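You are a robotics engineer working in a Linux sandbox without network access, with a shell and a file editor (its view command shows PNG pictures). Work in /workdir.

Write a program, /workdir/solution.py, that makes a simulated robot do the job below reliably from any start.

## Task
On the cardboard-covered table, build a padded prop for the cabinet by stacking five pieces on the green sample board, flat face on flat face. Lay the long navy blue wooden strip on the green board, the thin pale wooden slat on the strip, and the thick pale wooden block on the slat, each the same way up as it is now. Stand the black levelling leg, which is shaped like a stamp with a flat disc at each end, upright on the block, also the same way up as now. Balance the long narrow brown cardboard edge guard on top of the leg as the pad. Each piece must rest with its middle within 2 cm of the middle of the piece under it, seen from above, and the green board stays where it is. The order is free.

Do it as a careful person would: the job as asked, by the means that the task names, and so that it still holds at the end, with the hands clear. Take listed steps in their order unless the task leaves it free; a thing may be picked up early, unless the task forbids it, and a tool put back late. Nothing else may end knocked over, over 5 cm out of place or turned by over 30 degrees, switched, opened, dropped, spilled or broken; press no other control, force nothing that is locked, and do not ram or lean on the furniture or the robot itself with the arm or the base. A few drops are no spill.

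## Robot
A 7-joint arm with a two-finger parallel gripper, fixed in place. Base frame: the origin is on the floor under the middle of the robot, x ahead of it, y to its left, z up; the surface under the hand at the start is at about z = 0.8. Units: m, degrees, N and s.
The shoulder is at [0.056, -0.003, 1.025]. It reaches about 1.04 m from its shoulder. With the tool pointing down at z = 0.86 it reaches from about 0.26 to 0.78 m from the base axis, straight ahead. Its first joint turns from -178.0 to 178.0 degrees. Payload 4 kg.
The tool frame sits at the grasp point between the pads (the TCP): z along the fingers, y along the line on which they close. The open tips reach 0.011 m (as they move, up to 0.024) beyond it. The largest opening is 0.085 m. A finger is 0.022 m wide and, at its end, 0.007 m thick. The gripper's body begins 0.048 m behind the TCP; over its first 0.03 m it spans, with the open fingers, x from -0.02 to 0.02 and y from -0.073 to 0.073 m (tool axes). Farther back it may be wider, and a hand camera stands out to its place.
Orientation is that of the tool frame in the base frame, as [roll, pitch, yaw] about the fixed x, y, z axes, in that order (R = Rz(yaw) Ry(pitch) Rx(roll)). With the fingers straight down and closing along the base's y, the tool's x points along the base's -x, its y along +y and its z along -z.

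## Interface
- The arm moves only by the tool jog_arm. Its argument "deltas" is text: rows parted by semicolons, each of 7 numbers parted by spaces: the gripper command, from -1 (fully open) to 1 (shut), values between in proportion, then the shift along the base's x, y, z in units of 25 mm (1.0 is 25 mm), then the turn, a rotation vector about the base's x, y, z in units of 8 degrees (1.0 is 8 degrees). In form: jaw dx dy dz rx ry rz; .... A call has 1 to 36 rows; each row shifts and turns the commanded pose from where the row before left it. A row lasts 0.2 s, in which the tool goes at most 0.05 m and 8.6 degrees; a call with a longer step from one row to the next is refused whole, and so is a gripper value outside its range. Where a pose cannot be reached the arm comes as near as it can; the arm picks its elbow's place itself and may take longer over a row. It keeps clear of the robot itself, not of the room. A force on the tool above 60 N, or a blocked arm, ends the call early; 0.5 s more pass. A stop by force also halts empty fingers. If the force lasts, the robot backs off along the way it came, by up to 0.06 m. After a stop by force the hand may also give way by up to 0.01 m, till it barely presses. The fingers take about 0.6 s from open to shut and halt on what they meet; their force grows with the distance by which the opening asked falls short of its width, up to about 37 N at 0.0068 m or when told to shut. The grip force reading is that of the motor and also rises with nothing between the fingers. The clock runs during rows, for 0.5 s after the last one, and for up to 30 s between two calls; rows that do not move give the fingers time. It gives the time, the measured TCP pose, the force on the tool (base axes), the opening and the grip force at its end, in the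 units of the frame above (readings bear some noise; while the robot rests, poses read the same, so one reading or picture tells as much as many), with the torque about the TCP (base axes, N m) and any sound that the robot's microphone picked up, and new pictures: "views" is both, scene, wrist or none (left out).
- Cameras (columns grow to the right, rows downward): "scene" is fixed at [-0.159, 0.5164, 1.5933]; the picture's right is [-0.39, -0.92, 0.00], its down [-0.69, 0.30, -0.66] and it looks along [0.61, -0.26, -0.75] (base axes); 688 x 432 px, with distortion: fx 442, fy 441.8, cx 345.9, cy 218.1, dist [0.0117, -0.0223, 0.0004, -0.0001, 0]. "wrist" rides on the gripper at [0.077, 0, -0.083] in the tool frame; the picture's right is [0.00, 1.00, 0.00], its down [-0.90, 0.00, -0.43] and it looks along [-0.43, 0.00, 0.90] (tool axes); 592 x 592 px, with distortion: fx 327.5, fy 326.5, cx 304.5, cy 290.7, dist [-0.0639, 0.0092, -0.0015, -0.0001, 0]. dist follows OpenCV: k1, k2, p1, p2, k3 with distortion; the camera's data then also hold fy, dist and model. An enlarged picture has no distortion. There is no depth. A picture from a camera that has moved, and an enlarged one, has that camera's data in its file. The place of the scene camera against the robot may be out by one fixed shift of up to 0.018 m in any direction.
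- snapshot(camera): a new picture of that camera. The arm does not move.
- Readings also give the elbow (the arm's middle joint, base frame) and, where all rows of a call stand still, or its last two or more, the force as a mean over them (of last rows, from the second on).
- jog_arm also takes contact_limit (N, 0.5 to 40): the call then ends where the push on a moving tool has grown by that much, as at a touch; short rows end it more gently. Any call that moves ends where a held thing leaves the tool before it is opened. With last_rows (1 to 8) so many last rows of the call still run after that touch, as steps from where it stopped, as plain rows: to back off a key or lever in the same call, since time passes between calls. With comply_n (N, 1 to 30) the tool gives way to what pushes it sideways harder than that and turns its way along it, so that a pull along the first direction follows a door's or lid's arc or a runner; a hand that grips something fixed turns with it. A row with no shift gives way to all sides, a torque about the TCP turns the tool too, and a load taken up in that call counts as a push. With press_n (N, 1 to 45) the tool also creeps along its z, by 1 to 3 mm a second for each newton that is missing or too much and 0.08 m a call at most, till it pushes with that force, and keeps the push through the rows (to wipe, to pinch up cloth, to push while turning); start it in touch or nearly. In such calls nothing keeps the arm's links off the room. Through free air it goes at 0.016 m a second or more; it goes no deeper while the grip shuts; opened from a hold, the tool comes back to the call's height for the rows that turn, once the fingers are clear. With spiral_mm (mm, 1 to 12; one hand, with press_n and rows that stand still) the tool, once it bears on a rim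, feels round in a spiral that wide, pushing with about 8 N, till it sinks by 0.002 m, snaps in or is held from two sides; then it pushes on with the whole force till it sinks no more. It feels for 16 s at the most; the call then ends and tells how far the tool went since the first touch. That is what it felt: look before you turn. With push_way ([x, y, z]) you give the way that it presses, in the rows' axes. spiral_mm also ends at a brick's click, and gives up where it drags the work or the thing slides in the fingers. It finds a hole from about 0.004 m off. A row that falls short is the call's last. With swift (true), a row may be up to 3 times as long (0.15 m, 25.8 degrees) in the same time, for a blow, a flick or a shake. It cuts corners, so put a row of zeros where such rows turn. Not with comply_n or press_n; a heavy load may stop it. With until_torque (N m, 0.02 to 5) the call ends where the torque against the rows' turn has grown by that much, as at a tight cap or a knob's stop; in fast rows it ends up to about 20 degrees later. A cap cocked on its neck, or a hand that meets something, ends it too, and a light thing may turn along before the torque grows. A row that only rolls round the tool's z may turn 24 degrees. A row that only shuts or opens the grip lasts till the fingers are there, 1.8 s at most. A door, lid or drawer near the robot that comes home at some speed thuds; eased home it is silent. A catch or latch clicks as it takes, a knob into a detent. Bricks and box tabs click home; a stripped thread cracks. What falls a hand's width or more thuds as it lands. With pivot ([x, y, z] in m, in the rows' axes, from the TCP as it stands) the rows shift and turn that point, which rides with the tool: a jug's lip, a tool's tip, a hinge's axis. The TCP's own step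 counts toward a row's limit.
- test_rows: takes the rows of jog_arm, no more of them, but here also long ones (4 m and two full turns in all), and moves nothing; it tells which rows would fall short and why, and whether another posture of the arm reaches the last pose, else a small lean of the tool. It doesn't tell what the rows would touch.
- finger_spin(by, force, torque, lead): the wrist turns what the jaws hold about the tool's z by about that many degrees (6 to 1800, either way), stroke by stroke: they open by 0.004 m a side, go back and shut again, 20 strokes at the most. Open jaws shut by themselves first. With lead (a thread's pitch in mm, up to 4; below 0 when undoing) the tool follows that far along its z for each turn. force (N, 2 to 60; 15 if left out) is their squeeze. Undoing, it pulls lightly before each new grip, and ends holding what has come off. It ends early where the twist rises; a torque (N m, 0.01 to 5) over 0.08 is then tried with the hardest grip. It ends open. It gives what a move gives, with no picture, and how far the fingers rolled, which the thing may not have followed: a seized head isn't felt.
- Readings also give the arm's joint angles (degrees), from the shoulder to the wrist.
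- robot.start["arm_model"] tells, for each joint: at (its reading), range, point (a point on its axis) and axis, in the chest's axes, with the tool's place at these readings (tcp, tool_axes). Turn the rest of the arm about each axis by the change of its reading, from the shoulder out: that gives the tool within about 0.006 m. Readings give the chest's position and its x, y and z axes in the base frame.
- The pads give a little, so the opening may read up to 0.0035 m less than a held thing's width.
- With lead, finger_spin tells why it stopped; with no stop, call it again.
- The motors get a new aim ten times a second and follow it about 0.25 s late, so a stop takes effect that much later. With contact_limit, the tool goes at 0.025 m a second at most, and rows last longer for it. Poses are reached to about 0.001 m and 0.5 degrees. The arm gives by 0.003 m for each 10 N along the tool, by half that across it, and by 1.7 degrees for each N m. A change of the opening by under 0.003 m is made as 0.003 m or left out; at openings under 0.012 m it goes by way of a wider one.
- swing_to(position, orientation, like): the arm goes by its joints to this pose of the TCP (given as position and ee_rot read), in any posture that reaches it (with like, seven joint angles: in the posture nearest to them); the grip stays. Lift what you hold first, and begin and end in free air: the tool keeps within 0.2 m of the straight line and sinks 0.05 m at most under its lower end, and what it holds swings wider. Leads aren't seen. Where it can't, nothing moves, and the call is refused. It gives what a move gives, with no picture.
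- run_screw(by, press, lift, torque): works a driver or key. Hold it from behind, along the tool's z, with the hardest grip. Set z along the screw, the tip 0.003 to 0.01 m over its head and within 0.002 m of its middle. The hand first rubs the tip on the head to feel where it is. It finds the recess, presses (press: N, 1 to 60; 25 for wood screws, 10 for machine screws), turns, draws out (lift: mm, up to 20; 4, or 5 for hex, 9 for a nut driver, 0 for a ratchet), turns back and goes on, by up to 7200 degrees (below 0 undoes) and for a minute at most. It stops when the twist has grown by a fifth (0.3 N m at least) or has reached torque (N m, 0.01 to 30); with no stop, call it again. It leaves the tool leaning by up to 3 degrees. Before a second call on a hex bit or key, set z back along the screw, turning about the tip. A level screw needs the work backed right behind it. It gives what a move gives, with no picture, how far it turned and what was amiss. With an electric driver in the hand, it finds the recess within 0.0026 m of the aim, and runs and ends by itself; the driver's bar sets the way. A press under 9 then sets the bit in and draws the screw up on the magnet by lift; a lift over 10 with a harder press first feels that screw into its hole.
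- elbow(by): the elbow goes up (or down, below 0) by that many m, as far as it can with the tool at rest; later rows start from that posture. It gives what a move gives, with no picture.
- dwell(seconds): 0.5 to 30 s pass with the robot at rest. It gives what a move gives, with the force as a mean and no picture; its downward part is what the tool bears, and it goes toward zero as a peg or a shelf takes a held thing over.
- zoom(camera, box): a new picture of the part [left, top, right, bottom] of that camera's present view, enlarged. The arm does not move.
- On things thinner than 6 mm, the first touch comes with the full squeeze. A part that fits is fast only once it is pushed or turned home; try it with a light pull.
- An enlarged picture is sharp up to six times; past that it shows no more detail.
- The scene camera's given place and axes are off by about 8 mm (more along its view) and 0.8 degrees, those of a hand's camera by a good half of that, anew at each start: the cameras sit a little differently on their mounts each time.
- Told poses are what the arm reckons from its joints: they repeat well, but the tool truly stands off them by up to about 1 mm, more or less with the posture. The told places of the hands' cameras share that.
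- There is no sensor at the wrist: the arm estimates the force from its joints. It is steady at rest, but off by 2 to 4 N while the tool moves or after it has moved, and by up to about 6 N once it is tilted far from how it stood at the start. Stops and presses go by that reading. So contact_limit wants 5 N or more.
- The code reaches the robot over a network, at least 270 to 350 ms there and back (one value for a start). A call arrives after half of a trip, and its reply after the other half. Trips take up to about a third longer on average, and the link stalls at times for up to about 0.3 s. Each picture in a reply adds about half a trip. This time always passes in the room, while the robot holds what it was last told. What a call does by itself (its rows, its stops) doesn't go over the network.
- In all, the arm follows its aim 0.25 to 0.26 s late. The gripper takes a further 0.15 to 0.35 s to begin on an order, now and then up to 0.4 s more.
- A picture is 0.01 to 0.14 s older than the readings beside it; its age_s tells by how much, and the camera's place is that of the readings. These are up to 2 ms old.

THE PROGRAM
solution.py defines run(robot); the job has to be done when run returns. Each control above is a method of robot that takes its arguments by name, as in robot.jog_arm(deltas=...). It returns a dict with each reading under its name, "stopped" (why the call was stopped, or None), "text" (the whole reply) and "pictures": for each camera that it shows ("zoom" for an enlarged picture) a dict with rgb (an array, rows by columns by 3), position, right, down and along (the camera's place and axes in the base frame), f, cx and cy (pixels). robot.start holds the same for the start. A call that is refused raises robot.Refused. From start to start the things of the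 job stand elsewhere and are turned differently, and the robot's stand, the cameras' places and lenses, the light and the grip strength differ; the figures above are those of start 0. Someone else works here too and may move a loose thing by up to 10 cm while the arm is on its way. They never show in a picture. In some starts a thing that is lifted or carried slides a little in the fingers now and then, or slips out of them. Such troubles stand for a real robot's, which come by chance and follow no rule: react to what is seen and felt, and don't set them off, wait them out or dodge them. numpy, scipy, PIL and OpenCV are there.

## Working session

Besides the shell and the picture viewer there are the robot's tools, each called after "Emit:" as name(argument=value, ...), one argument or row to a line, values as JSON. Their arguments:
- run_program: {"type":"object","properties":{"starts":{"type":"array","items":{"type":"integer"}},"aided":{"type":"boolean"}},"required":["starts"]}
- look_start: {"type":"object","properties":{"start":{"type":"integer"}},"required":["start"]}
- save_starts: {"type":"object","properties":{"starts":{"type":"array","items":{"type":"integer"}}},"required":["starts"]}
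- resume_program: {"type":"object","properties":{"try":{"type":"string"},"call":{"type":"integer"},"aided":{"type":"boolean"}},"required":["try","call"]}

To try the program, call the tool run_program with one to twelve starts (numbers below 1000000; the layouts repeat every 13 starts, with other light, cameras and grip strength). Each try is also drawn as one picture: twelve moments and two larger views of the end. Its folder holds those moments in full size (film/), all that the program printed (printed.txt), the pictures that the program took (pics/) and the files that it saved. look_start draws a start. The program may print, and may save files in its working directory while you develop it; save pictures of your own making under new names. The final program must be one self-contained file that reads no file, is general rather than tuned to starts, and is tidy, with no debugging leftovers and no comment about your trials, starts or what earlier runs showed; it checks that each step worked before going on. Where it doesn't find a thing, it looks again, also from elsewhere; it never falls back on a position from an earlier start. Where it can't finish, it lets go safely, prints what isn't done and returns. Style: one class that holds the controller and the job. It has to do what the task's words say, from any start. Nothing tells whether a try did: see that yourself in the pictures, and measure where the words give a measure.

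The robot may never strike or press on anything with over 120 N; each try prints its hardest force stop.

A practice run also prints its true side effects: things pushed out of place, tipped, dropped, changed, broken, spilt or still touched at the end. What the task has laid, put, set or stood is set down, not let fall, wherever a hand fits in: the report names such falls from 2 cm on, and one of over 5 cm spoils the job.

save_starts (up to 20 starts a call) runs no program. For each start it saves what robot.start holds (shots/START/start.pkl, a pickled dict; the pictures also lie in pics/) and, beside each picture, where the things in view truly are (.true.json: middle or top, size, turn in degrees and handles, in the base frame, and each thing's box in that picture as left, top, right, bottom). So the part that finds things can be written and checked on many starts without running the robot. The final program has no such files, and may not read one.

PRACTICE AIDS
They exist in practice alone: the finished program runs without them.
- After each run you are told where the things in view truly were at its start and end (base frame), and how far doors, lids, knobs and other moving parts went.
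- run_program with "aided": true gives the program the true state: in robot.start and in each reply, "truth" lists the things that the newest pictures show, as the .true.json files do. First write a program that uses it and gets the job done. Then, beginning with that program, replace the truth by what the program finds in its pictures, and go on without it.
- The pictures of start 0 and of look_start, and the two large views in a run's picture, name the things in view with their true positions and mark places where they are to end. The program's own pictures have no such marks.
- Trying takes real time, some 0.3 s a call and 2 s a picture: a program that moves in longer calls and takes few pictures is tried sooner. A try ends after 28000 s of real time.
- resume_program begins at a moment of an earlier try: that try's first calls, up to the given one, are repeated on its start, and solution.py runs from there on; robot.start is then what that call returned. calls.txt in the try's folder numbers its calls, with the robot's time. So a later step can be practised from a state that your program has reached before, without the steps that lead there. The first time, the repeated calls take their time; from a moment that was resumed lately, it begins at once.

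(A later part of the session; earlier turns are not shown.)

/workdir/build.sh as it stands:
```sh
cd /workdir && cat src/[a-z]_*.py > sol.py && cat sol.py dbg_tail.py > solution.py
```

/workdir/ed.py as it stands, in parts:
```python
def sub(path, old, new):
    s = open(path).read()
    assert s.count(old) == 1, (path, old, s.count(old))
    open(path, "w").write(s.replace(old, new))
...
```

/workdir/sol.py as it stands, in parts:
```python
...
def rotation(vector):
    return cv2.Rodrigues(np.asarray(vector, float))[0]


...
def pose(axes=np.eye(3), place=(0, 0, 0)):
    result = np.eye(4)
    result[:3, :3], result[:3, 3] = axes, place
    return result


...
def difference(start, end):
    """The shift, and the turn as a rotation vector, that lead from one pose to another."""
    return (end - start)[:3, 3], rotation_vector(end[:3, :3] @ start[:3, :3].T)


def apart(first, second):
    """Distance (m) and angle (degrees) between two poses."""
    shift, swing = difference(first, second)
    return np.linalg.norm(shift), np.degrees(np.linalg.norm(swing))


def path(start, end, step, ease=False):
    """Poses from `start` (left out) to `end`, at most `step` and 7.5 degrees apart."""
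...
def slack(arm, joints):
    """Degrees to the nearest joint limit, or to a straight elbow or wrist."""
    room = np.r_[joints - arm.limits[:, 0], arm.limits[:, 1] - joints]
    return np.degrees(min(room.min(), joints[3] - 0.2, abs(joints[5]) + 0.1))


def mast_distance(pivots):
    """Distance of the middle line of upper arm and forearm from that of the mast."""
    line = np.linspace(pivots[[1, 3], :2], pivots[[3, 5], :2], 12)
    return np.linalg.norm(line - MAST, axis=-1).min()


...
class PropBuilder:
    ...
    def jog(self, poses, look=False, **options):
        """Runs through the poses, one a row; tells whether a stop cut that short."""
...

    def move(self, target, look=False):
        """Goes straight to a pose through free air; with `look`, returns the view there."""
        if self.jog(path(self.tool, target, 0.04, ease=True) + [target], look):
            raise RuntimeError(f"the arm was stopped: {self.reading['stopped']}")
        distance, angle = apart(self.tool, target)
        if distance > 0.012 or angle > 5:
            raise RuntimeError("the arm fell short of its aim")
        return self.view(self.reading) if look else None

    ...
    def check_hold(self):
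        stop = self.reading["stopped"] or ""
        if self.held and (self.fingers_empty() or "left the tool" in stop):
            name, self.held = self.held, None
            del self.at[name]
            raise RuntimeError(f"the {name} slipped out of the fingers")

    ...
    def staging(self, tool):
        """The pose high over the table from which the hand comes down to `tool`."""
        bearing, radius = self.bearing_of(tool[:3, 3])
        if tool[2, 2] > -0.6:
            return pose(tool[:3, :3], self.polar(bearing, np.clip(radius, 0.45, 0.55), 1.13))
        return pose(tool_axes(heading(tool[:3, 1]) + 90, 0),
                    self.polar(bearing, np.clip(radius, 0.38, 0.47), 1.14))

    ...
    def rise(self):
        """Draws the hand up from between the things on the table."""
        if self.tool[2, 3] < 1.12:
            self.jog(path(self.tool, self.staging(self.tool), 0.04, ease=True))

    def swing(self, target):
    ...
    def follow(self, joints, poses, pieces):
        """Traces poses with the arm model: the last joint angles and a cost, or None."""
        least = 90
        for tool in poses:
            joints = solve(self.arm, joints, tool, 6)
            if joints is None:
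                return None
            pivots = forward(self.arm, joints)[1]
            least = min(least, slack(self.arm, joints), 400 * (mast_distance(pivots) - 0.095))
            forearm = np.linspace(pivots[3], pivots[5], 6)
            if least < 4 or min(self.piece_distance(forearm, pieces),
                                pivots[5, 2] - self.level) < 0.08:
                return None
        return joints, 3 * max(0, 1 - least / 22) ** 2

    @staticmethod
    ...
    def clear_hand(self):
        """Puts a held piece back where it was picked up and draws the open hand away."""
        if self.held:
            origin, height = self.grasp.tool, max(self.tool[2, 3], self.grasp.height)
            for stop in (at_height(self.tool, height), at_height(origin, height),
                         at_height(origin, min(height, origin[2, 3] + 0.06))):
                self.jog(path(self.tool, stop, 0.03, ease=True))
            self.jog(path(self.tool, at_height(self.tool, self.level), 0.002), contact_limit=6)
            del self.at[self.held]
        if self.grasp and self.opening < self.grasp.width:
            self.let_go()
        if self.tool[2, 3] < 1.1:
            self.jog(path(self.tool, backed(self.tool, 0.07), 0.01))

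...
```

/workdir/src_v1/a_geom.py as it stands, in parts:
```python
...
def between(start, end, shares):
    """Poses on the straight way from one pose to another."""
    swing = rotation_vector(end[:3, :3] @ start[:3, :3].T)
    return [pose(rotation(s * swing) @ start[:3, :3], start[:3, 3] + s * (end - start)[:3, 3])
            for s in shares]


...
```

```bash
cd /workdir && cat src/a_geom.py; cat dbg_tail.py; cat t24.py; echo ------; cat t25.py; echo -----; cat t6.py; echo ----; cat anom.py; cat ed.py
```

```text
"""Stacks strip, slat, block, levelling leg and edge guard on the green sample board.

The hand camera finds each piece by colour and measures it by fitting its known
outline. Grips and paths are chosen by reach and clearance, and every step is
checked by sight or touch before the next one begins.
"""
from contextlib import suppress
from functools import lru_cache
from itertools import product
from types import SimpleNamespace

import cv2
import numpy as np
from scipy import ndimage
from scipy.optimize import least_squares
from scipy.spatial.transform import Rotation

UP = np.array([0.0, 0.0, 1.0])


# ---------------------------------------------------------------- poses (4 x 4)

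def turn(axis, degrees):
    """Rotation matrix about the axis 'x', 'y' or 'z'."""
    return rotation(np.eye(3)["xyz".index(axis)] * np.radians(degrees))


def rotation(vector):
    return cv2.Rodrigues(np.asarray(vector, float))[0]


def rotation_vector(matrix):
    return Rotation.from_matrix(matrix).as_rotvec()


def pose(axes=np.eye(3), place=(0, 0, 0)):
    result = np.eye(4)
    result[:3, :3], result[:3, 3] = axes, place
    return result


def shifted(frame, shift):
    return pose(frame[:3, :3], frame[:3, 3] + shift)


def at_height(frame, height):
    return shifted(frame, UP * (height - frame[2, 3]))


def to_outer(frame, points):
    return points @ frame[:3, :3].T + frame[:3, 3]


def to_inner(frame, points):
    return (points - frame[:3, 3]) @ frame[:3, :3]


def unit(vectors):
    return vectors / (np.linalg.norm(vectors, axis=-1, keepdims=True) + 1e-12)


def wrap(degrees, period=360):
    return (degrees + period / 2) % period - period / 2


def heading(vector):
    return np.degrees(np.arctan2(vector[1], vector[0]))


def direction(degrees):
    return turn("z", degrees)[:, 0]


def gap(first, second):
    """Distance between the origins of two poses, seen from above."""
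    return np.linalg.norm(first[:2, 3] - second[:2, 3])


def difference(start, end):
    """The shift, and the turn as a rotation vector, that lead from one pose to another."""
    return (end - start)[:3, 3], rotation_vector(end[:3, :3] @ start[:3, :3].T)


def apart(first, second):
    """Distance (m) and angle (degrees) between two poses."""
    shift, swing = difference(first, second)
    return np.linalg.norm(shift), np.degrees(np.linalg.norm(swing))


def path(start, end, step, ease=False):
    """Poses from `start` (left out) to `end`, at most `step` and 7.5 degrees apart."""
    distance, angle = apart(start, end)
    count = int(max(distance / step, angle / 7.5) * (1.5 if ease else 1)) + 1
    shares = np.arange(1, count + 1) / count
    shift, swing = difference(start, end)
    return [pose(rotation(s * swing) @ start[:3, :3], start[:3, 3] + s * shift)
            for s in (shares ** 2 * (3 - 2 * shares) if ease else shares)]


def tool_pose(reading):
    axes = Rotation.from_euler("xyz", reading["ee_rot"], degrees=True).as_matrix()
    return pose(axes, reading["position"])


def tool_axes(yaw, lean):
    """Fingers down, camera on the side `yaw`, fingertips leaning towards that side."""
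    return turn("z", yaw) @ turn("y", -lean) @ np.diag([1.0, -1.0, -1.0])


# ---------------------------------------------------------------- solids

def prism(outline, low, high):
    """Convex upright prism: corners, face planes, and edges with their two faces."""
    outline = np.asarray(outline, float)
    n = len(outline)
    side = np.roll(outline, -1, 0) - outline
    normals = np.vstack([unit(np.c_[side[:, 1], -side[:, 0], np.zeros(n)]), -UP, UP])
    corners = np.r_[np.c_[outline, np.full(n, low)], np.c_[outline, np.full(n, high)]]
    edges = []
    for i in range(n):
        j = (i + 1) % n
        edges += [(i, j, i, n), (n + i, n + j, i, n + 1), (j, n + j, i, j)]
    heights = corners @ normals.T
    on_face = heights > heights.max(0) - 1e-9
    return SimpleNamespace(corners=corners, normals=normals, offsets=heights.max(0),
                           middles=on_face.T @ corners / on_face.sum(0)[:, None],
                           edges=np.array(edges))


def box(x, y, z):
    (x0, x1), (y0, y1) = sorted(x), sorted(y)
    return prism([(x0, y0), (x1, y0), (x1, y1), (x0, y1)], *z)


def cylinder(radius, low, high):
    return prism([radius * direction(a)[:2] for a in range(0, 360, 20)], low, high)


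def distance_to(parts, points):
    """Signed distance from a solid (a lower bound off its corners)."""
    return np.min([(points @ p.normals.T - p.offsets).max(-1) for p in parts], 0)


def first_hit(parts, origin, rays):
    """How many ray lengths from the origin each ray meets the solid (inf if never)."""
    hit = np.full(len(rays), np.inf)
    for part in parts:
        rate = rays @ part.normals.T + 1e-12
        reach = (part.offsets - part.normals @ origin) / rate
        enter = np.where(rate < 0, reach, 0).max(1)
        leave = np.where(rate > 0, reach, np.inf).min(1)
        hit = np.where(enter < leave, np.minimum(hit, enter), hit)
    return hit


def edge_points(parts, step):
    """Points along all edges of a solid."""
    points = []
    for part in parts:
        for a, b in part.corners[part.edges[:, :2]]:
            points.append(np.linspace(a, b, int(np.linalg.norm(b - a) / step) + 2))
    return np.unique(np.vstack(points).round(4), axis=0)


def make_piece(size, colour, spread, parts=None, bare_faces=(), fallen=()):
    """`bare_faces` lack the piece's colour; `fallen` are the other ways in which it can lie."""
    half = np.array(size) / 2
    parts = parts or [box(*zip(-half, half))]
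    return SimpleNamespace(size=size, parts=parts, points=edge_points(parts, 0.015),
                           colour=np.array(colour), spread=np.array(spread),
                           bare_faces=list(bare_faces), stances=[np.eye(3), *fallen])


# From the bottom of the stack up. A piece's frame lies in its middle, x along it and
# z up. Colours are log brightness, log red/green and log blue/green against the table.
PIECES = {
    "board": make_piece((0.12, 0.09, 0.012), (-0.5, -0.07, -0.135), (0.6, 0.045, 0.06)),
    "strip": make_piece((0.18, 0.076, 0.019), (-1.35, -0.1, 0.2), (0.5, 0.11, 0.14),
                        bare_faces=[1, 3]),
    "slat": make_piece((0.13, 0.06, 0.019), (-0.1, 0.10, -0.17), (0.65, 0.055, 0.08)),
    "block": make_piece((0.09, 0.044, 0.06), (-0.35, 0.165, -0.28), (0.7, 0.06, 0.08),
                        fallen=[turn("y", 90), turn("y", -90), turn("x", 90)]),
    "leg": make_piece((0.072, 0.072, 0.102), (-1.35, 0.015, -0.01), (0.55, 0.07, 0.08), [
        cylinder(0.036, -0.051, -0.044), cylinder(0.017, -0.044, -0.001),
        cylinder(0.020, -0.001, 0.045), cylinder(0.030, 0.045, 0.051)], fallen=[turn("y", 93.6)]),
    "guard": make_piece((0.27, 0.028, 0.026), (-0.65, 0.28, -0.34), (0.7, 0.075, 0.11)),
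}
ORDER = list(PIECES)


def bottom(name, frame):
    return to_outer(frame, PIECES[name].points)[:, 2].min()


def top(name, frame):
    return to_outer(frame, PIECES[name].points)[:, 2].max()


def resting(name, axes, place, level):
    """Pose of a piece with these axes that rests at `level` over `place`."""
    return pose(axes, (*place[:2], level - bottom(name, pose(axes))))


# ---------------------------------------------------------------- the hand

FULL_OPENING = 0.085
CARD_SQUEEZE = 0.0055  # the cardboard guard would give under the full grip


def tip_reach(opening):
    """How far the fingertips stand beyond the TCP; the fingers move on an arc."""
    return np.sqrt(0.0571 ** 2 - (opening / 2 - 0.005) ** 2) - 0.032


def gripper(opening):
    """Fingers, knuckles, links and palm in the tool frame."""
    half, tip = opening / 2, tip_reach(opening)
    parts = [box((-0.02, 0.02), (-0.04, 0.04), (-0.1, -0.055))]
    for s in (1, -1):
        parts += [
            box((-0.011, 0.011), (s * half, s * (half + 0.008)), (tip - 0.04, tip)),
            box((-0.011, 0.011), (s * half, s * (half + 0.015)), (tip - 0.04, tip - 0.012)),
            box((-0.015, 0.015), (s * half, s * (half + 0.032)), (tip - 0.058, tip - 0.037)),
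            box((-0.02, 0.02), (s * min(half, 0.03), s * 0.073), (-0.1, tip - 0.056))]
    return parts


WRIST_POINTS = edge_points([
    cylinder(0.046, -0.31, -0.095), box((-0.056, -0.03), (-0.017, 0.017), (-0.122, -0.082)),
    box((0.03, 0.097), (-0.02, 0.02), (-0.117, -0.083)),
    box((0.03, 0.078), (-0.046, 0.046), (-0.172, -0.132))], 0.025)


@lru_cache
def hand_points(opening):
    """Points on the fingertips, and on the rest of the hand."""
    points = np.vstack([edge_points(gripper(opening), 0.012), WRIST_POINTS])
    tips = points[:, 2] > tip_reach(opening) - 0.03
    return points[tips], points[~tips]


def backed(tool, distance):
    return shifted(tool, -distance * tool[:3, 2])


def leg_grips(frame):
    """Ways to hold the leg by its stem: the tool's pose, the width between the pads, a cost."""
    middle, axis, options = frame[:3, 3], frame[:3, 2], []
    if axis[2] > 0.7:
        ways = [(direction(heading(middle) + a), abs(a) / 45) for a in range(-75, 76, 15)]
        leans = [(66, 0), (58, 0), (74, 0)]
    else:
        ways = [(rotation(axis * np.radians(a)) @ -UP, abs(a) / 20) for a in (0, -16, 16, -32, 32)]
        leans = list(product((58, 66, 74, 80, 92, 104, 116, 126), (0, 180)))
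    for (way, cost), (lean, flip) in product(ways, leans):
        across = unit(np.cross(axis, way))
        axes = np.c_[np.cross(across, axis), across, axis] @ tool_axes(0, lean) @ turn("z", flip)
        options.append((backed(pose(axes, middle + 0.016 * axis), 0.006), 0.04,
                        cost + abs(lean - 66) / 20))
    return options


def box_grips(name, frame, offsets):
    """Likewise for the other pieces, at `offsets` from the middle, in shares of their length."""
    size, upright, options = PIECES[name].size, np.abs(frame[2, :3]).argmax(), []
    down = -np.sign(frame[2, upright]) * frame[:3, upright]
    best_lean = 36 if name == "guard" else 0  # so that the camera sees the guard's far end
    leans = (0, 12, 24, 36, 45, -15, -30, -45)
    for closing, sign, lean, offset in product(range(3), (1, -1), leans, offsets):
        if closing == upright or size[closing] > FULL_OPENING - 0.006:
            continue
        across, along = sign * frame[:3, closing], 3 - closing - upright
        axes = np.c_[np.cross(across, down), across, down] @ turn("y", lean)
        place = frame[:3, 3] + offset * size[along] * frame[:3, along]
        cos, corner = np.cos(np.radians(lean)), 0.011 * abs(np.sin(np.radians(lean)))
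        depth = min((size[upright] / 2 - 0.003 - corner) / cos,
                    0.034 - (size[upright] / 2 + corner / 2) / cos)
        options.append((backed(pose(axes, place), tip_reach(size[closing]) - depth),
                        size[closing], abs(lean - best_lean) / 18 + 6 * abs(offset)))
    return options


def slipped_grips(name, grip):
    """What a grip may have become by a slip. The leg slides down until its top disc bears on
    the fingers, and then pivots until that lies flat; the others pivot and slide freely."""
    if name != "leg":
        return [shifted(grip @ pose(turn("y", pivot)), drop * UP)
                for pivot, drop in product(range(-36, 37, 12), (0, 0.012))]
    options, short = [], -grip[:2, 3] @ grip[:2, 2] / (grip[:2, 2] @ grip[:2, 2])
    for share in (1, 0.75, 0.5, 0.25, 0):
        pivot = -share * np.degrees(np.arcsin(grip[2, 2])) * np.sign(grip[2, 0])
        axes = grip[:3, :3] @ turn("y", pivot)
        height = 0.045 - (0.011 + 0.024 * abs(axes[2, 2])) / abs(axes[2, 0])
        options.append(backed(pose(axes, height * UP), short))
    return options


# ======== development logging only ========
np.set_printoptions(suppress=True)
import json as _json, time as _time, traceback as _tb, builtins as _b
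_NAMES={'board':'sage finish sample','strip':'filler offcut','slat':'face frame rail','block':'corner block','leg':'levelling leg','guard':'cardboard edge guard'}
class _Spy:
    def __init__(s,r):
        s.r=r; s.start=r.start; s.Refused=r.Refused; s.log=[]; s.T={}; s.f=open('trace.txt','w'); s.note(r.start,'start',{})
    def w(s,*a): _b.print(*a,file=s.f,flush=True)
    def note(s,r,tag,k):
        for t in r.get('truth',[]): s.T[t['name']]=t
        s.log.append({a:v for a,v in r.items() if a not in('pictures','arm_model')}|{'tag':tag,'n':len(s.log),'cams':list(r.get('pictures',{}))})
        s.w(len(s.log)-1,tag,r['time'],r['position'],r['ee_rot'],'J',[round(x) for x in r['joint angles']],'F',r['ft_force'],r['grip_width'],r['grasp_force'],r['stopped'] or '',*[l for l in r['text'].split('\n') if any(w in l for w in('reach','heard'))],'PIC' if r.get('pictures') else '')
    def __getattr__(s,name):
        def call(**k):
            tag='/'.join(f.name for f in _tb.extract_stack()[:-1] if f.name in dir(PropBuilder) and f.name not in('run','build','transfer','jog'))
            try: r=getattr(s.r,name)(**k)
            except s.Refused as e: s.w('REFUSED',tag,e); raise
            s.note(r,tag,k); return r
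        return call
def run(robot):
    global fit,print
    spy=_Spy(robot); j=PropBuilder(spy); f0=fit; t0=_time.time()
    def print(*a): _b.print(len(spy.log)-1,*a); spy.w('PRINT',*a)
    def show(kind,name,frame,guess,r):
        t=spy.T.get(_NAMES[name]); p=frame[:3,3]
        spy.w(f'      {kind} {name} m{r.match:.2f}/{r.overall:.2f} s{r.support:.0f}/{r.visible:.0f} at',p.round(4),'tilt %.1f'%np.degrees(np.arccos(min(1,frame[2,2]))),'moved',((p-guess[:3,3])*1000).round(1),*(('err',((p-t['centre'])*1000).round(1),t['tilt']) if t else ()))
    fits=[]
    def fit(*a,**k):
        fits.append(f0(*a,**k)); return fits[-1]
    m0=j.measure; h0=j.measure_held
    def measure(name,guess,views,*a,**k):
        r=m0(name,guess,views,*a,**k); show(f'fit{len(views)}',name,r.frame,guess,r); return r
    def held(view):
        name=j.held; fits.clear(); g=view.tool@np.linalg.inv(j.grasp.grip); ok=h0(view)
        show(f'held{len(fits)} {ok}',name,j.at[name],g,min(fits,key=lambda f:np.abs(f.frame-j.at[name]).sum())); return ok
    j.measure=measure; j.measure_held=held
    c0=j.choose_plan; r0=j.replan
    def choose(n,again=False):
        p=r0(n) if again else c0(n)
        if again: n=p.name; _b.print(len(spy.log)-1,'replan',n)
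        if p:
            m=p.name
            a=j.at[m]@p.pick.grip; b=p.target@p.pick.grip
            f=lambda t:f'r{j.bearing_of(t[:3,3])[1]:.2f} yaw{wrap(heading(t[:3,1])+90-j.bearing_of(t[:3,3])[0]):.0f} lean{np.degrees(np.arcsin(t[2,0])):.0f}'
            spy.w(f'PLAN {n}: {m}({f(a)} > {f(b)} z{bottom(m,p.target):.3f} up{p.height-max(a[2,3],b[2,3]):.2f} c{p.pick.cost:.1f}/{p.cost:.1f})')
            if bottom(m,p.target)<j.level+.005: _b.print(len(spy.log)-1,'park',m)
        return p
    d0=j.drag
    def drag(n): _b.print(len(spy.log)-1,'drag',n); return d0(n)
    j.drag=drag
    j.choose_plan=choose; j.replan=lambda p:choose(p,True)
    try: j.run()
    finally:
        fit=f0; _json.dump(spy.log,open('log.json','w'))
        import pickle; pickle.dump((j.mount,j.level,j.tint,j.at),open('cal.pkl','wb'))
        _b.print('calls',len(spy.log),'real',round(_time.time()-t0),'gaps',[round(gap(j.at[a],j.at[b])*1000) for a,b in zip(ORDER,ORDER[1:]) if a in j.at and b in j.at])
from lg import *
import os,sys
A=arm(0)
rows=[]
for d in sorted(glob.glob('runs/01[0-9]_*')+glob.glob('runs/02*')):
    if not os.path.exists(d+'/log.json'): continue
    L=json.load(open(d+'/log.json'))
    for a,b in zip(L,L[1:]):
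        if b['tag'].endswith('swing') : continue
        q=np.radians(a['joint angles']); ok=True
        ta,tb=toolof(a),toolof(b)
        if apart(ta,tb)[1]<25: continue
        for p in path(ta,tb,0.03):
            q2=solve(A,q,p,20)
            if q2 is None: ok=False; break
            q=q2
        ez=forward(A,q)[1][3]
        rows.append((b['elbow'][2],ez[2],d[5:],b['n'],b['tag'],np.round(a['joint angles']).astype(int),np.round(b['joint angles']).astype(int),np.round(np.degrees(q)).astype(int),round(apart(ta,tb)[1]),np.round(b['elbow'],2)))
rows.sort(key=lambda r:r[0])
print(len(rows),np.percentile([r[0] for r in rows],[0,1,5,25,50]))
for r in rows[:22]: print('%.2f %.2f'%r[:2],*r[2:])
rows.sort(key=lambda r:-abs(r[0]-r[1])); print()
for r in rows[:12]: print('%.2f %.2f'%r[:2],*r[2:])
------
from lg import *
import os,sys
A=arm(0)
rows=[]
for d in sorted(glob.glob('runs/01[0-9]_*')+glob.glob('runs/02*')):
    if not os.path.exists(d+'/log.json'): continue
    L=json.load(open(d+'/log.json'))
    for a,b in zip(L,L[1:]):
        if b['tag'].endswith('swing') : continue
        q=np.radians(a['joint angles']); ta,tb=toolof(a),toolof(b)
        if apart(ta,tb)[1]<10 and apart(ta,tb)[0]<0.05: continue
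        m6=abs(q[5]); ez=9
        for p in path(ta,tb,0.03):
            q2=solve(A,q,p,20)
            if q2 is None: break
            q=q2; m6=min(m6,abs(q[5])); ez=min(ez,forward(A,q)[1][3][2])
        dq=np.abs(wrap(np.degrees(q)-b['joint angles']))[:4].max()
        rows.append((np.degrees(m6),dq,b['elbow'][2],ez,a['elbow'][2],apart(ta,tb)[1],d[5:],b['n'],b['tag'].split('/',1)[0],np.round(a['joint angles']).astype(int),np.round(b['joint angles']).astype(int)))
pickle.dump(rows,open('v/elb.pkl','wb'))
R=np.array([r[:6] for r in rows])
for turnsel,nm in ((R[:,5]>10,'turning'),(R[:,5]<=10,'straight')):
  for lo,hi in((0,5),(5,10),(10,15),(15,20),(20,25),(25,30),(30,40),(40,180)):
    s=R[(R[:,0]>=lo)&(R[:,0]<hi)&turnsel]
    if len(s): print(nm,lo,hi,len(s),'joint miss p50/max',np.percentile(s[:,1],[50,100]).round(),'min elbow',s[:,2].min().round(2),'max drop',(s[:,4]-s[:,2]).max().round(2),'n low',(s[:,2]<1.15).sum())
for r in sorted([r for r in rows if r[5]<=10],key=lambda r:r[2]-r[4])[:6]: print(np.round(r[:6],2),*r[6:])
-----
from off import *
import time,sys
class R:
    class Refused(Exception): pass
def job(s):
    d=RUNS[s]; r=R(); r.start=pickle.load(open(f'shots/{s}/start.pkl','rb')); j=PropBuilder(r)
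    L=[e for e in data.run(d) if e['tag']=='survey']; V=[view(d,e) for e in L]
    j.mount,j.level,j.tint=CAL[d]; j.bearing=35; j.review(V,{}); j.require_all()
    j.bearing=j.bearing_of(np.mean([f[:3,3] for f in j.at.values()],0))[0]; j.room=map_room(V,j.level,j.at)
    j.area=cv2.convexHull(np.vstack([to_outer(j.at[n],PIECES[n].points) for n in ORDER])[:,:2].astype(np.float32))
    return j
def desc(j,n,p):
    a=j.at[n]@p.pick.grip; b=p.target@p.pick.grip
    f=lambda t:f'r{j.bearing_of(t[:3,3])[1]:.2f} yaw{wrap(heading(t[:3,1])+90-j.bearing_of(t[:3,3])[0]):.0f} lean{np.degrees(np.arcsin(t[2,0])):.0f}'
    return f'{n}({f(a)} > {f(b)} z{bottom(n,p.target):.2f} up{p.height-max(a[2,3],b[2,3]):.2f} c{p.pick.cost:.1f}/{p.cost:.1f})'
def play(j,log=print):
    for k in range(10):
        n=j.next_piece()
        if n is None: return True
        t=time.time()
        try: p=j.choose_plan(n)
        except RuntimeError: p=None
        m=p and p.name
        if p is None: log('   NO PLAN',n,m,round(time.time()-t,1)); return False
        log('  ',desc(j,m,p),round(time.time()-t,1),'s'); j.at[m]=p.target
if __name__=='__main__':
    for s in map(int,sys.argv[1:]):
        print('layout',s); play(job(s))
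----
import sys,re
for d in sys.argv[1:]:
    out=[]; n=0
    for l in open(d+'/trace.txt'):
        w=l.split()
        if w[0].isdigit(): n=w[0]
        if 'REFUSED' in l or 'blocked' in l or 'reach' in l or 'heard' in l or 'PRINT Look' in l: out.append(f'{n}: '+re.sub(r'\[.*\]','',l).strip()[:130])
        elif w[0].startswith('held') and (w[0]!='held1' or w[1]!='True' or max(map(abs,map(float,re.search(r'moved \[(.*?)\]',l).group(1).split())))>3.5): out.append(f'{n}: '+re.sub(r'at \[.*?\]','',' '.join(w)))
        elif w[0]=='fit1' and float(w[2][1:5])<0.5: out.append(f'{n}: '+re.sub(r'at \[.*?\]','',' '.join(w)))
        elif 'pick/set_opening' in l and 'PIC' in l and 0.02<float(w[-3])<0.03: out.append(f'guard grip {w[-3]} {w[-2]}')
        elif w[0].isdigit() and w[1]=='pick' and 'stopped' in l: out.append(f'{n}: pick touch')
    print(d); [print('   ',o) for o in out]
def sub(path, old, new):
    s = open(path).read()
    assert s.count(old) == 1, (path, old, s.count(old))
    open(path, "w").write(s.replace(old, new))
a,b,c,d,e,f=("src/"+x+".py" for x in "a_geom b_view c_fit d_room e_arm f_job".split())
```

```bash
cd /workdir && cp -r src src_v5 && (time OMP_NUM_THREADS=1 python3 t6.py 0 1 2 3 4 5 6 > v/plan_before_a.txt & time OMP_NUM_THREADS=1 python3 t6.py 7 8 9 10 11 12 > v/plan_before_b.txt; wait); grep -h "layout\|leg\|NO" v/plan_before_a.txt v/plan_before_b.txt; cat off.py | head -30; cat lg.py | head -30
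```

```text
layout 0
   leg(r0.76 yaw-3 lean66 > r0.38 yaw100 lean66 z0.91 up0.03 c0.8/1.6) 0.9 s
layout 1
   leg(r0.81 yaw12 lean66 > r0.40 yaw78 lean66 z0.91 up0.03 c0.8/1.2) 0.6 s
layout 2
   leg(r0.73 yaw-3 lean66 > r0.42 yaw-71 lean66 z0.91 up0.03 c0.1/0.8) 0.5 s
layout 3
   leg(r0.79 yaw12 lean66 > r0.45 yaw86 lean66 z0.91 up0.03 c0.3/1.1) 0.8 s
layout 4
   leg(r0.73 yaw-3 lean66 > r0.35 yaw88 lean66 z0.91 up0.03 c0.1/0.7) 0.4 s
layout 5
   leg(r0.78 yaw-3 lean66 > r0.40 yaw66 lean66 z0.91 up0.03 c0.0/0.7) 0.4 s
layout 6
   leg(r0.68 yaw27 lean66 > r0.51 yaw57 lean66 z0.91 up0.03 c0.7/0.9) 0.4 s
layout 7
   leg(r0.74 yaw-4 lean66 > r0.38 yaw73 lean66 z0.91 up0.03 c0.1/0.6) 0.4 s
layout 8
   leg(r0.80 yaw12 lean66 > r0.40 yaw86 lean66 z0.91 up0.03 c0.3/0.9) 0.6 s
layout 9
   leg(r0.74 yaw11 lean58 > r0.36 yaw84 lean58 z0.91 up0.03 c0.8/1.4) 0.8 s
layout 10
   leg(r0.77 yaw-19 lean66 > r0.42 yaw91 lean66 z0.91 up0.03 c0.3/1.3) 1.1 s
layout 11
   leg(r0.77 yaw-3 lean66 > r0.42 yaw87 lean66 z0.91 up0.03 c0.1/0.6) 0.5 s
layout 12
   leg(r0.73 yaw-3 lean66 > r0.36 yaw85 lean66 z0.91 up0.03 c0.2/0.7) 0.4 s
import data,prep,pickle,os,numpy as np,cv2
from sol import *
np.set_printoptions(precision=4,suppress=True,linewidth=200)
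RUNS=prep.RUNS
def toolof(e): return pose(Rotation.from_euler('xyz',e['ee_rot'],degrees=True).as_matrix(),e['position'])
def raw(e,m=np.eye(4)): return make_view({**e,'pictures':{'wrist':data.pic(e['wf'])}},m)
CAL=pickle.load(open('cal2.pkl','rb')) if os.path.exists('cal2.pkl') else {}
def view(d,e):
    m,z,t=CAL[d]; v=raw(e,m); balance(v,t); return v
def true(n,t):
    yaw=t['yaw']+(90 if n in('board','slat') else 0)
    return pose(turn('z',yaw),t['centre'])
def flat(n,t): return t is not None and abs(t['tilt']-(90 if n=='slat' else 0))<2
def draw(v,items,im=None,col=(0,255,0)):
    im=v.rgb[:,:,::-1].copy() if im is None else im
    for n,T in items:
        for p in PIECES[n].parts:
            c=project(v,to_outer(T,p.corners))
            for a,b in p.edges[:,:2]:
                if min(c[a].min(),c[b].min())>-900: cv2.line(im,tuple((c[a]*16).astype(int)),tuple((c[b]*16).astype(int)),col,1,cv2.LINE_AA,4)
    return im
if __name__=='__main__':
    for d in RUNS:
        V=[raw(e) for e in data.run(d) if e['tag']=='survey']
        m,z=calibrate(V,0.8); t=table_tint(V); CAL[d]=(m,z,t); print(d,m[:3,3]*1000,np.degrees(rotation_vector(m[:3,:3])),z,t)
    CAL['runs/006_start5']=CAL['runs/005_start5']
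    pickle.dump(CAL,open('cal2.pkl','wb'))
def marks(n,T,v,others,im=None,reach=0.002):
    im=cv2.convertScaleAbs(v.rgb[:,:,::-1],alpha=1.4) if im is None else im
    p,nr=outline(n,T,v,others)
"""Helpers for runs made with the logging wrapper."""
import json,glob,pickle,numpy as np,cv2,data
from sol import *
import sol
from off import draw,marks,true,toolof
np.set_printoptions(precision=4,suppress=True,linewidth=200)
def load(d):
    log=json.load(open(d+'/log.json')); fs=sorted(glob.glob(d+'/pics/*_wrist.png')); k=0; T={}
    for e in log:
        for t in e.get('truth',[]): T[t['name']]=t
        e['T']={n:T.get(v) for n,v in data.NAMES.items()}
        if 'wrist' in e['cams']: e['wf']=fs[k]; k+=1
    assert k==len(fs),(k,len(fs))
    return log,pickle.load(open(d+'/cal.pkl','rb'))
def view(e,cal):
    v=make_view({**e,'pictures':{'wrist':data.pic(e['wf'])}},cal[0]); balance(v,cal[2]); return v
def arm(s): return make_arm(pickle.load(open(f'shots/{s}/start.pkl','rb')))
real	0m39.220s
user	0m38.091s
sys	0m0.642s

real	0m46.784s
user	0m45.898s
sys	0m0.565s
```

```bash
cd /workdir && OMP_NUM_THREADS=1 python3 t24.py | cut -c1-230; OMP_NUM_THREADS=1 python3 t25.py | cut -c1-200
```

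```text
917 [1.     1.0519 1.24   1.403  1.4149]
1.00 1.01 018_start18 103 carry/carry/move [ 41  61  -4  23 -15  66 -76] [-30  94 -99  99  19  66  74] [-30  93 -98  99  17  65  76] 151 [ 0.42 -0.22  1.  ]
1.01 1.31 021_start121 61 carry/move [ 46  35  -1 104 -11 -26   8] [ -31   93 -112   93   29   89   64] [-22  47 -42  93 155 -88 -52] 97 [ 0.41 -0.23  1.01]
1.03 0.98 013_start11 96 carry/carry/move [ 50  38   0  97 -13 -22  10] [ -31   90 -109   94   32   74   61] [ -28   96 -117   94   39   79   54] 80 [ 0.41 -0.23  1.03]
1.03 1.34 022_start134 70 carry/move [ 45  35  -1 104 -11 -26   9] [ -42   90 -108  104   28   73   62] [-31  42 -42 104 148 -78 -50] 83 [ 0.36 -0.29  1.03]
1.04 1.35 013_start5 101 carry/carry/move [ 50  39   3  94 -10 -20   6] [ -36   89 -108  115   41   51   42] [-28  40 -49 115 134 -57 -51] 69 [ 0.39 -0.26  1.04]
1.04 1.37 012_start31 66 carry/move [ 53  39   6  94  -7 -19   1] [ -37   89 -109  116   42   51   40] [-24  36 -42 116 130 -61 -47] 69 [ 0.39 -0.26  1.04]
1.04 1.34 013_start4 88 carry/carry/move [ 45  35  -2 104 -10 -25   8] [ -40   89 -108  106   35   61   53] [-29  42 -44 106 140 -66 -53] 71 [ 0.38 -0.28  1.04]
1.04 1.34 012_start30 72 carry/move [ 45  35  -1 104 -11 -25   9] [ -42   88 -107  103   27   73   63] [-31  43 -44 103 149 -77 -51] 83 [ 0.37 -0.29  1.04]
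1.05 1.34 018_start14 85 carry/carry/move [ 53  40   0  92 -15 -19  13] [ -41   88 -109  120   47   45   33] [-38  41 -58 120 134 -47 -53] 56 [ 0.37 -0.29  1.05]
1.05 1.35 021_start116 71 carry/move [ 54  38  -2  98 -14 -23  11] [ -40   87 -106  114   30   58   56] [-32  41 -50 114 144 -65 -51] 71 [ 0.37 -0.28  1.05]
1.05 1.03 018_start5 79 carry/carry/move [ 56  42   1  87 -15 -16  12] [ -39   87 -109  122   50   44   29] [ -38   90 -112  122   53   47   26] 55 [ 0.38 -0.28  1.05]
1.05 0.98 022_start128 79 carry/move [ 51  38  -1  97 -13 -22  11] [ -32   87 -104   94   26   72   66] [ -28   97 -117   94   39   79   54] 79 [ 0.41 -0.24  1.05]
1.05 1.35 018_start4 119 carry/carry/move [ 46  35  -1 104 -12 -25   9] [ -41   87 -106  107   34   58   53] [-30  41 -44 107 138 -65 -52] 70 [ 0.37 -0.29  1.05]
1.06 1.01 022_start127 81 carry/move [ 52  40   1  92 -15 -18  12] [ -36   86 -105   98   31   65   60] [ -32   93 -115   98   42   71   50] 71 [ 0.39 -0.25  1.06]
1.13 0.99 018_start3 125 carry/carry/move [ 70  43   5  88 -64 -27  46] [-35  76 -89  87  12  69  81] [ -30   95 -116   88   40   80   56] 81 [ 0.39 -0.24  1.13]
1.15 1.14 018_start1 95 carry/carry/move [59 59  2 54 10 34  9] [  2  74 -56  37  18  88 125] [  2  74 -57  37  18  88 125] 81 [0.46 0.01 1.14]
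1.17 1.16 018_start1 69 carry/move [ 51  57   4  87  33 -35 -24] [ 48  71 -45  16  40  76   7] [ 47  72 -57  16  52  78   6] 45 [0.33 0.29 1.17]
1.17 1.32 013_start0 62 carry/move [ 46  37  -2  99 -13 -22  11] [-35  71 -89 110  46  19  29] [-27  46 -57 110 118 -28 -54] 41 [ 0.38 -0.24  1.17]
1.17 1.16 013_start1 69 carry/move [ 51  57   4  87  32 -35 -23] [ 48  70 -44  17  39  76   7] [ 47  72 -56  17  51  77   6] 45 [0.33 0.29 1.17]
1.20 1.19 018_start21 62 carry/move [ 45  56   4  91  31 -37 -22] [ 38  66 -45  30  39  70   3] [ 36  68 -56  30  51  72   0] 45 [0.37 0.23 1.2 ]
1.20 1.20 022_start120 92 carry/move [45 61 -1 48 -4 40  9] [  7  66 -37  46   2  78  96] [  7  66 -37  46   2  78  96] 69 [0.44 0.04 1.2 ]
1.21 1.21 013_start5 87 carry/carry/move [24 48  1 55  0 92  0] [-25  65 -52  98 -24  68 126] [-24  64 -51  99 -25  68 126] 129 [ 0.4  -0.17  1.21]

1.04 1.37 012_start31 66 carry/move [ 53  39   6  94  -7 -19   1] [ -37   89 -109  116   42   51   40] [-24  36 -42 116 130 -61 -47] 69 [ 0.39 -0.26  1.04]
1.04 1.35 013_start5 101 carry/carry/move [ 50  39   3  94 -10 -20   6] [ -36   89 -108  115   41   51   42] [-28  40 -49 115 134 -57 -51] 69 [ 0.39 -0.26  1.04]
1.01 1.31 021_start121 61 carry/move [ 46  35  -1 104 -11 -26   8] [ -31   93 -112   93   29   89   64] [-22  47 -42  93 155 -88 -52] 97 [ 0.41 -0.23  1.01]
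1.03 1.34 022_start134 70 carry/move [ 45  35  -1 104 -11 -26   9] [ -42   90 -108  104   28   73   62] [-31  42 -42 104 148 -78 -50] 83 [ 0.36 -0.29  1.03]
1.04 1.34 013_start4 88 carry/carry/move [ 45  35  -2 104 -10 -25   8] [ -40   89 -108  106   35   61   53] [-29  42 -44 106 140 -66 -53] 71 [ 0.38 -0.28  1.04]
1.05 1.34 018_start14 85 carry/carry/move [ 53  40   0  92 -15 -19  13] [ -41   88 -109  120   47   45   33] [-38  41 -58 120 134 -47 -53] 56 [ 0.37 -0.29  1.05]
1.05 1.35 021_start116 71 carry/move [ 54  38  -2  98 -14 -23  11] [ -40   87 -106  114   30   58   56] [-32  41 -50 114 144 -65 -51] 71 [ 0.37 -0.28  1.05]
1.04 1.34 012_start30 72 carry/move [ 45  35  -1 104 -11 -25   9] [ -42   88 -107  103   27   73   63] [-31  43 -44 103 149 -77 -51] 83 [ 0.37 -0.29  1.04]
1.05 1.35 018_start4 119 carry/carry/move [ 46  35  -1 104 -12 -25   9] [ -41   87 -106  107   34   58   53] [-30  41 -44 107 138 -65 -52] 70 [ 0.37 -0.29  1.05]
1.17 1.32 013_start0 62 carry/move [ 46  37  -2  99 -13 -22  11] [-35  71 -89 110  46  19  29] [-27  46 -57 110 118 -28 -54] 41 [ 0.38 -0.24  1.17]
1.13 0.99 018_start3 125 carry/carry/move [ 70  43   5  88 -64 -27  46] [-35  76 -89  87  12  69  81] [ -30   95 -116   88   40   80   56] 81 [ 0.39 -0.24  1.13]
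1.05 0.98 022_start128 79 carry/move [ 51  38  -1  97 -13 -22  11] [ -32   87 -104   94   26   72   66] [ -28   97 -117   94   39   79   54] 79 [ 0.41 -0.24  1.05]
turning 0 5 4 joint miss p50/max [11. 12.] min elbow 1.06 max drop 0.28 n low 1
turning 5 10 2 joint miss p50/max [ 7. 12.] min elbow 1.05 max drop 0.28 n low 1
turning 10 15 10 joint miss p50/max [13. 54.] min elbow 1.0 max drop 0.33 n low 5
turning 15 20 14 joint miss p50/max [ 2. 67.] min elbow 1.04 max drop 0.31 n low 1
turning 20 25 25 joint miss p50/max [ 5. 63.] min elbow 1.04 max drop 0.33 n low 4
turning 25 30 9 joint miss p50/max [10. 70.] min elbow 1.01 max drop 0.36 n low 4
turning 30 40 24 joint miss p50/max [ 1. 18.] min elbow 1.2 max drop 0.12 n low 0
turning 40 180 1150 joint miss p50/max [ 1. 98.] min elbow 1.02 max drop 0.18 n low 2
straight 5 10 3 joint miss p50/max [0. 0.] min elbow 1.3 max drop 0.06 n low 0
straight 10 15 59 joint miss p50/max [1. 6.] min elbow 1.29 max drop 0.13 n low 0
straight 15 20 23 joint miss p50/max [ 0. 11.] min elbow 1.15 max drop 0.09 n low 0
straight 20 25 55 joint miss p50/max [0. 5.] min elbow 1.3 max drop 0.13 n low 0
straight 25 30 37 joint miss p50/max [0. 3.] min elbow 1.2 max drop 0.05 n low 0
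straight 30 40 241 joint miss p50/max [0. 4.] min elbow 1.22 max drop 0.13 n low 0
straight 40 180 1931 joint miss p50/max [ 0. 99.] min elbow 0.99 max drop 0.19 n low 28
[69.72  0.4   1.22  1.22  1.41  0.41] 011_start14 63 pick [ 26  24  -2  91 -65  74 112] [ 30  63  -1  56 -67  71 116]
[50.12  1.22  1.26  1.26  1.43  0.1 ] 022_start133 132 pick [ 32  15  -4 100 -65  57 102] [ 38  56  -2  66 -70  52 108]
[84.43  0.26  1.25  1.25  1.41  0.22] 018_start14 24 pick [ 28  22   2  62  -1  96 -69] [ 28  58   3  36  -2  86 -69]
[84.4   0.56  1.25  1.25  1.42  0.72] 013_start11 29 pick [ 27  22   0  62   0  96 -72] [ 28  58   2  36  -1  86 -71]
[83.43  0.39  1.25  1.25  1.42  0.  ] 022_start128 27 pick [ 27  22   1  62   0  96 -72] [ 27  57   2  38  -2  85 -71]
[83.73  0.5   1.25  1.25  1.42  0.  ] 011_start24 25 pick [ 26  22  -1  62   0  96 -72] [ 27  57   1  38  -1  85 -71]
```

```bash
cd /workdir && cat > v/e1.py <<'EOF'
import sys; sys.path.insert(0,'/workdir')
from ed import *
sub(f,'''        """Traces poses with the arm model: the last joint angles and a cost, or None."""
        least = 90
        for tool in poses:
''','''        """Traces poses with the arm model: the last joint angles and a cost, or None.
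        Turns with a nearly straight wrist swing the elbow about, and so cost more."""
        least, swerve = 90, 0.0
        for before, tool in zip(poses[:1] + poses, poses):
''')
sub(f,'''            least = min(least, slack(self.arm, joints), 400 * (mast_distance(pivots) - 0.095))
''','''            swerve += apart(before, tool)[1] * max(0, 1 - abs(joints[5]) / 0.65)
            least = min(least, slack(self.arm, joints), 400 * (mast_distance(pivots) - 0.095),
                        150 * (pivots[3, 2] - self.level - 0.28))
''')
sub(f,'''        return joints, 3 * max(0, 1 - least / 22) ** 2
''','''        return joints, 3 * max(0, 1 - least / 22) ** 2 + swerve / 10
''')
EOF
python3 v/e1.py && sh build.sh && (time OMP_NUM_THREADS=1 python3 t6.py 0 1 2 3 4 5 6 > v/plan_after_a.txt & time OMP_NUM_THREADS=1 python3 t6.py 7 8 9 10 11 12 > v/plan_after_b.txt; wait); cat v/plan_before_a.txt v/plan_before_b.txt | sed 's/ [0-9.]* s$//' > v/pb.txt; cat v/plan_after_a.txt v/plan_after_b.txt | sed 's/ [0-9.]* s$//'> v/pa.txt; diff v/pb.txt v/pa.txt; grep -c NO v/pa.txt
```

```text
5c5
<    leg(r0.76 yaw-3 lean66 > r0.38 yaw100 lean66 z0.91 up0.03 c0.8/1.6)
---
>    leg(r0.76 yaw-3 lean74 > r0.38 yaw-82 lean74 z0.91 up0.03 c1.6/2.6)
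11c11
<    leg(r0.81 yaw12 lean66 > r0.40 yaw78 lean66 z0.91 up0.03 c0.8/1.2)
---
>    leg(r0.81 yaw12 lean66 > r0.40 yaw78 lean66 z0.91 up0.03 c0.8/1.6)
18c18
<    leg(r0.73 yaw-3 lean66 > r0.42 yaw-71 lean66 z0.91 up0.03 c0.1/0.8)
---
>    leg(r0.73 yaw-18 lean66 > r0.42 yaw-71 lean66 z0.91 up0.03 c0.5/1.0)
25c25
<    leg(r0.79 yaw12 lean66 > r0.45 yaw86 lean66 z0.91 up0.03 c0.3/1.1)
---
>    leg(r0.79 yaw-19 lean66 > r0.45 yaw-80 lean66 z0.91 up0.03 c0.3/1.3)
31c31
<    leg(r0.73 yaw-3 lean66 > r0.35 yaw88 lean66 z0.91 up0.03 c0.1/0.7)
---
>    leg(r0.73 yaw12 lean66 > r0.35 yaw88 lean66 z0.91 up0.03 c0.4/1.2)
37c37
<    leg(r0.78 yaw-3 lean66 > r0.40 yaw66 lean66 z0.91 up0.03 c0.0/0.7)
---
>    leg(r0.78 yaw12 lean66 > r0.40 yaw66 lean66 z0.91 up0.03 c0.3/1.0)
50c50
<    leg(r0.74 yaw-4 lean66 > r0.38 yaw73 lean66 z0.91 up0.03 c0.1/0.6)
---
>    leg(r0.74 yaw12 lean66 > r0.38 yaw73 lean66 z0.91 up0.03 c0.4/0.9)
56c56
<    leg(r0.80 yaw12 lean66 > r0.40 yaw86 lean66 z0.91 up0.03 c0.3/0.9)
---
>    leg(r0.80 yaw12 lean66 > r0.40 yaw86 lean66 z0.91 up0.03 c0.3/1.3)
62c62
<    leg(r0.74 yaw11 lean58 > r0.36 yaw84 lean58 z0.91 up0.03 c0.8/1.4)
---
>    leg(r0.74 yaw27 lean58 > r0.36 yaw69 lean58 z0.91 up0.03 c1.1/1.4)
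68c68
<    leg(r0.77 yaw-19 lean66 > r0.42 yaw91 lean66 z0.91 up0.03 c0.3/1.3)
---
>    leg(r0.77 yaw-19 lean66 > r0.42 yaw-90 lean66 z0.91 up0.03 c0.3/1.4)
75c75
<    leg(r0.77 yaw-3 lean66 > r0.42 yaw87 lean66 z0.91 up0.03 c0.1/0.6)
---
>    leg(r0.77 yaw12 lean66 > r0.42 yaw87 lean66 z0.91 up0.03 c0.3/1.3)
81c81
<    leg(r0.73 yaw-3 lean66 > r0.36 yaw85 lean66 z0.91 up0.03 c0.2/0.7)
---
>    leg(r0.73 yaw12 lean66 > r0.36 yaw85 lean66 z0.91 up0.03 c0.4/1.1)
0
real	0m42.957s
user	0m42.169s
sys	0m0.560s

real	0m53.301s
user	0m52.425s
sys	0m0.610s
```

```bash
cd /workdir && cat > v/e2.py <<'EOF'
import sys; sys.path.insert(0,'/workdir')
from ed import *
sub(a,'''def path(start, end, step, ease=False):
''','''def between(start, end, share):
    shift, swing = difference(start, end)
    return pose(rotation(share * swing) @ start[:3, :3], start[:3, 3] + share * shift)


def path(start, end, step, ease=False):
''')
sub(a,'''    shift, swing = difference(start, end)
    return [pose(rotation(s * swing) @ start[:3, :3], start[:3, 3] + s * shift)
            for s in (shares ** 2 * (3 - 2 * shares) if ease else shares)]
''','''    return [between(start, end, s) for s in (shares ** 2 * (3 - 2 * shares) if ease else shares)]
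''')
sub(f,'''    def move(self, target, look=False):
        """Goes straight to a pose through free air; with `look`, returns the view there."""
        if self.jog(path(self.tool, target, 0.04, ease=True) + [target], look):
''','''    def glide(self, target, look=False):
        """Goes straight to a pose through free air; tells whether a stop cut that short. A turn
        may swing the elbow down, the faster the straighter the wrist is, so it goes in stages."""
        for _ in range(12):
            angle = apart(self.tool, target)[1]
            if angle < 10:
                break
            share = min(1, max(15, abs(self.reading["joint angles"][5]) - 15) / angle)
            if self.jog(path(self.tool, between(self.tool, target, share), 0.04, ease=True)):
                return True
            self.keep_elbow_up()
        return self.jog(path(self.tool, target, 0.04, ease=True) + [target], look)

    def keep_elbow_up(self):
        if self.reading["elbow"][2] < self.level + 0.5 and abs(self.reading["joint angles"][2]) > 35:
            self.reading = self.robot.elbow(by=0.2)
            self.check_hold()

    def move(self, target, look=False):
        """Glides to a pose and checks that it got there; with `look`, returns the view there."""
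        if self.glide(target, look):
''')
sub(f,'''            self.jog(path(self.tool, self.staging(self.tool), 0.04, ease=True))
''','''            self.glide(self.staging(self.tool))
''')
sub(f,'''                self.jog(path(self.tool, stop, 0.03, ease=True))
''','''                self.glide(stop)
''')
sub(f,'''        if self.tool[2, 3] < 1.1:
''','''        if self.tried and self.tool[2, 3] < 1.1:
''')
EOF
python3 v/e2.py && sh build.sh && awk 'length>100' sol.py; python3 -c "import sol"; cat probe.py | head -30
```

```text
        if self.reading["elbow"][2] < self.level + 0.5 and abs(self.reading["joint angles"][2]) > 35:

def run(robot):
    import pickle
    r0=robot.start
    A=pickle.loads(ARM); A=SimpleNamespace(**A)
    def T(r): return pose(Rotation.from_euler("xyz", r["ee_rot"], degrees=True).as_matrix(), r["position"])
    T0=T(r0); q0=r0["joint angles"]
    def go(t,like):
        k=dict(position=t[:3,3].tolist(),orientation=Rotation.from_matrix(t[:3,:3]).as_euler("xyz",True).tolist())
        if like is not None: k['like']=[float(x) for x in like]
        try:
            r=robot.swing_to(**k); return [round(x) for x in r['joint angles']]
        except robot.Refused as e: return None
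    def polar(b,r,h): return np.r_[A.pivots[0,:2]+r*direction(b)[:2],h]
    for b,r,h,yaw,lean in [(69,0.37,1.19,-20,13),(69,0.42,1.19,-20,13),(69,0.47,1.14,-20,13),(49,0.47,1.14,0,0),(49,0.37,1.19,0,13),(69,0.5,1.19,-20,31),(29,0.5,1.19,20,31),(49,0.5,1.19,0,31),(49,0.42,1.18,150,-5),(69,0.37,1.13,-20,13)]:
        t=pose(tool_axes(b+yaw,lean),polar(b,r,h)); q=np.degrees(posture(A,t))
        a=go(t,q); print((b,r,h,yaw,lean),q.round(),'->',a)
        if a is None:
            a=go(t,None); print('    no like ->',a)
        if a is not None: print('    back',go(T0,q0))
```

```bash
cd /workdir && cat > v/e3.py <<'EOF'
import sys; sys.path.insert(0,'/workdir')
from ed import *
sub(f,'''        if self.reading["elbow"][2] < self.level + 0.5 and abs(self.reading["joint angles"][2]) > 35:
''','''        height, swivel = self.reading["elbow"][2] - self.level, self.reading["joint angles"][2]
        if height < 0.5 and abs(swivel) > 35:
''')
EOF
python3 v/e3.py && sh build.sh && awk 'length>100' sol.py; python3 -c "import solution"
```

```text
(no output)
```

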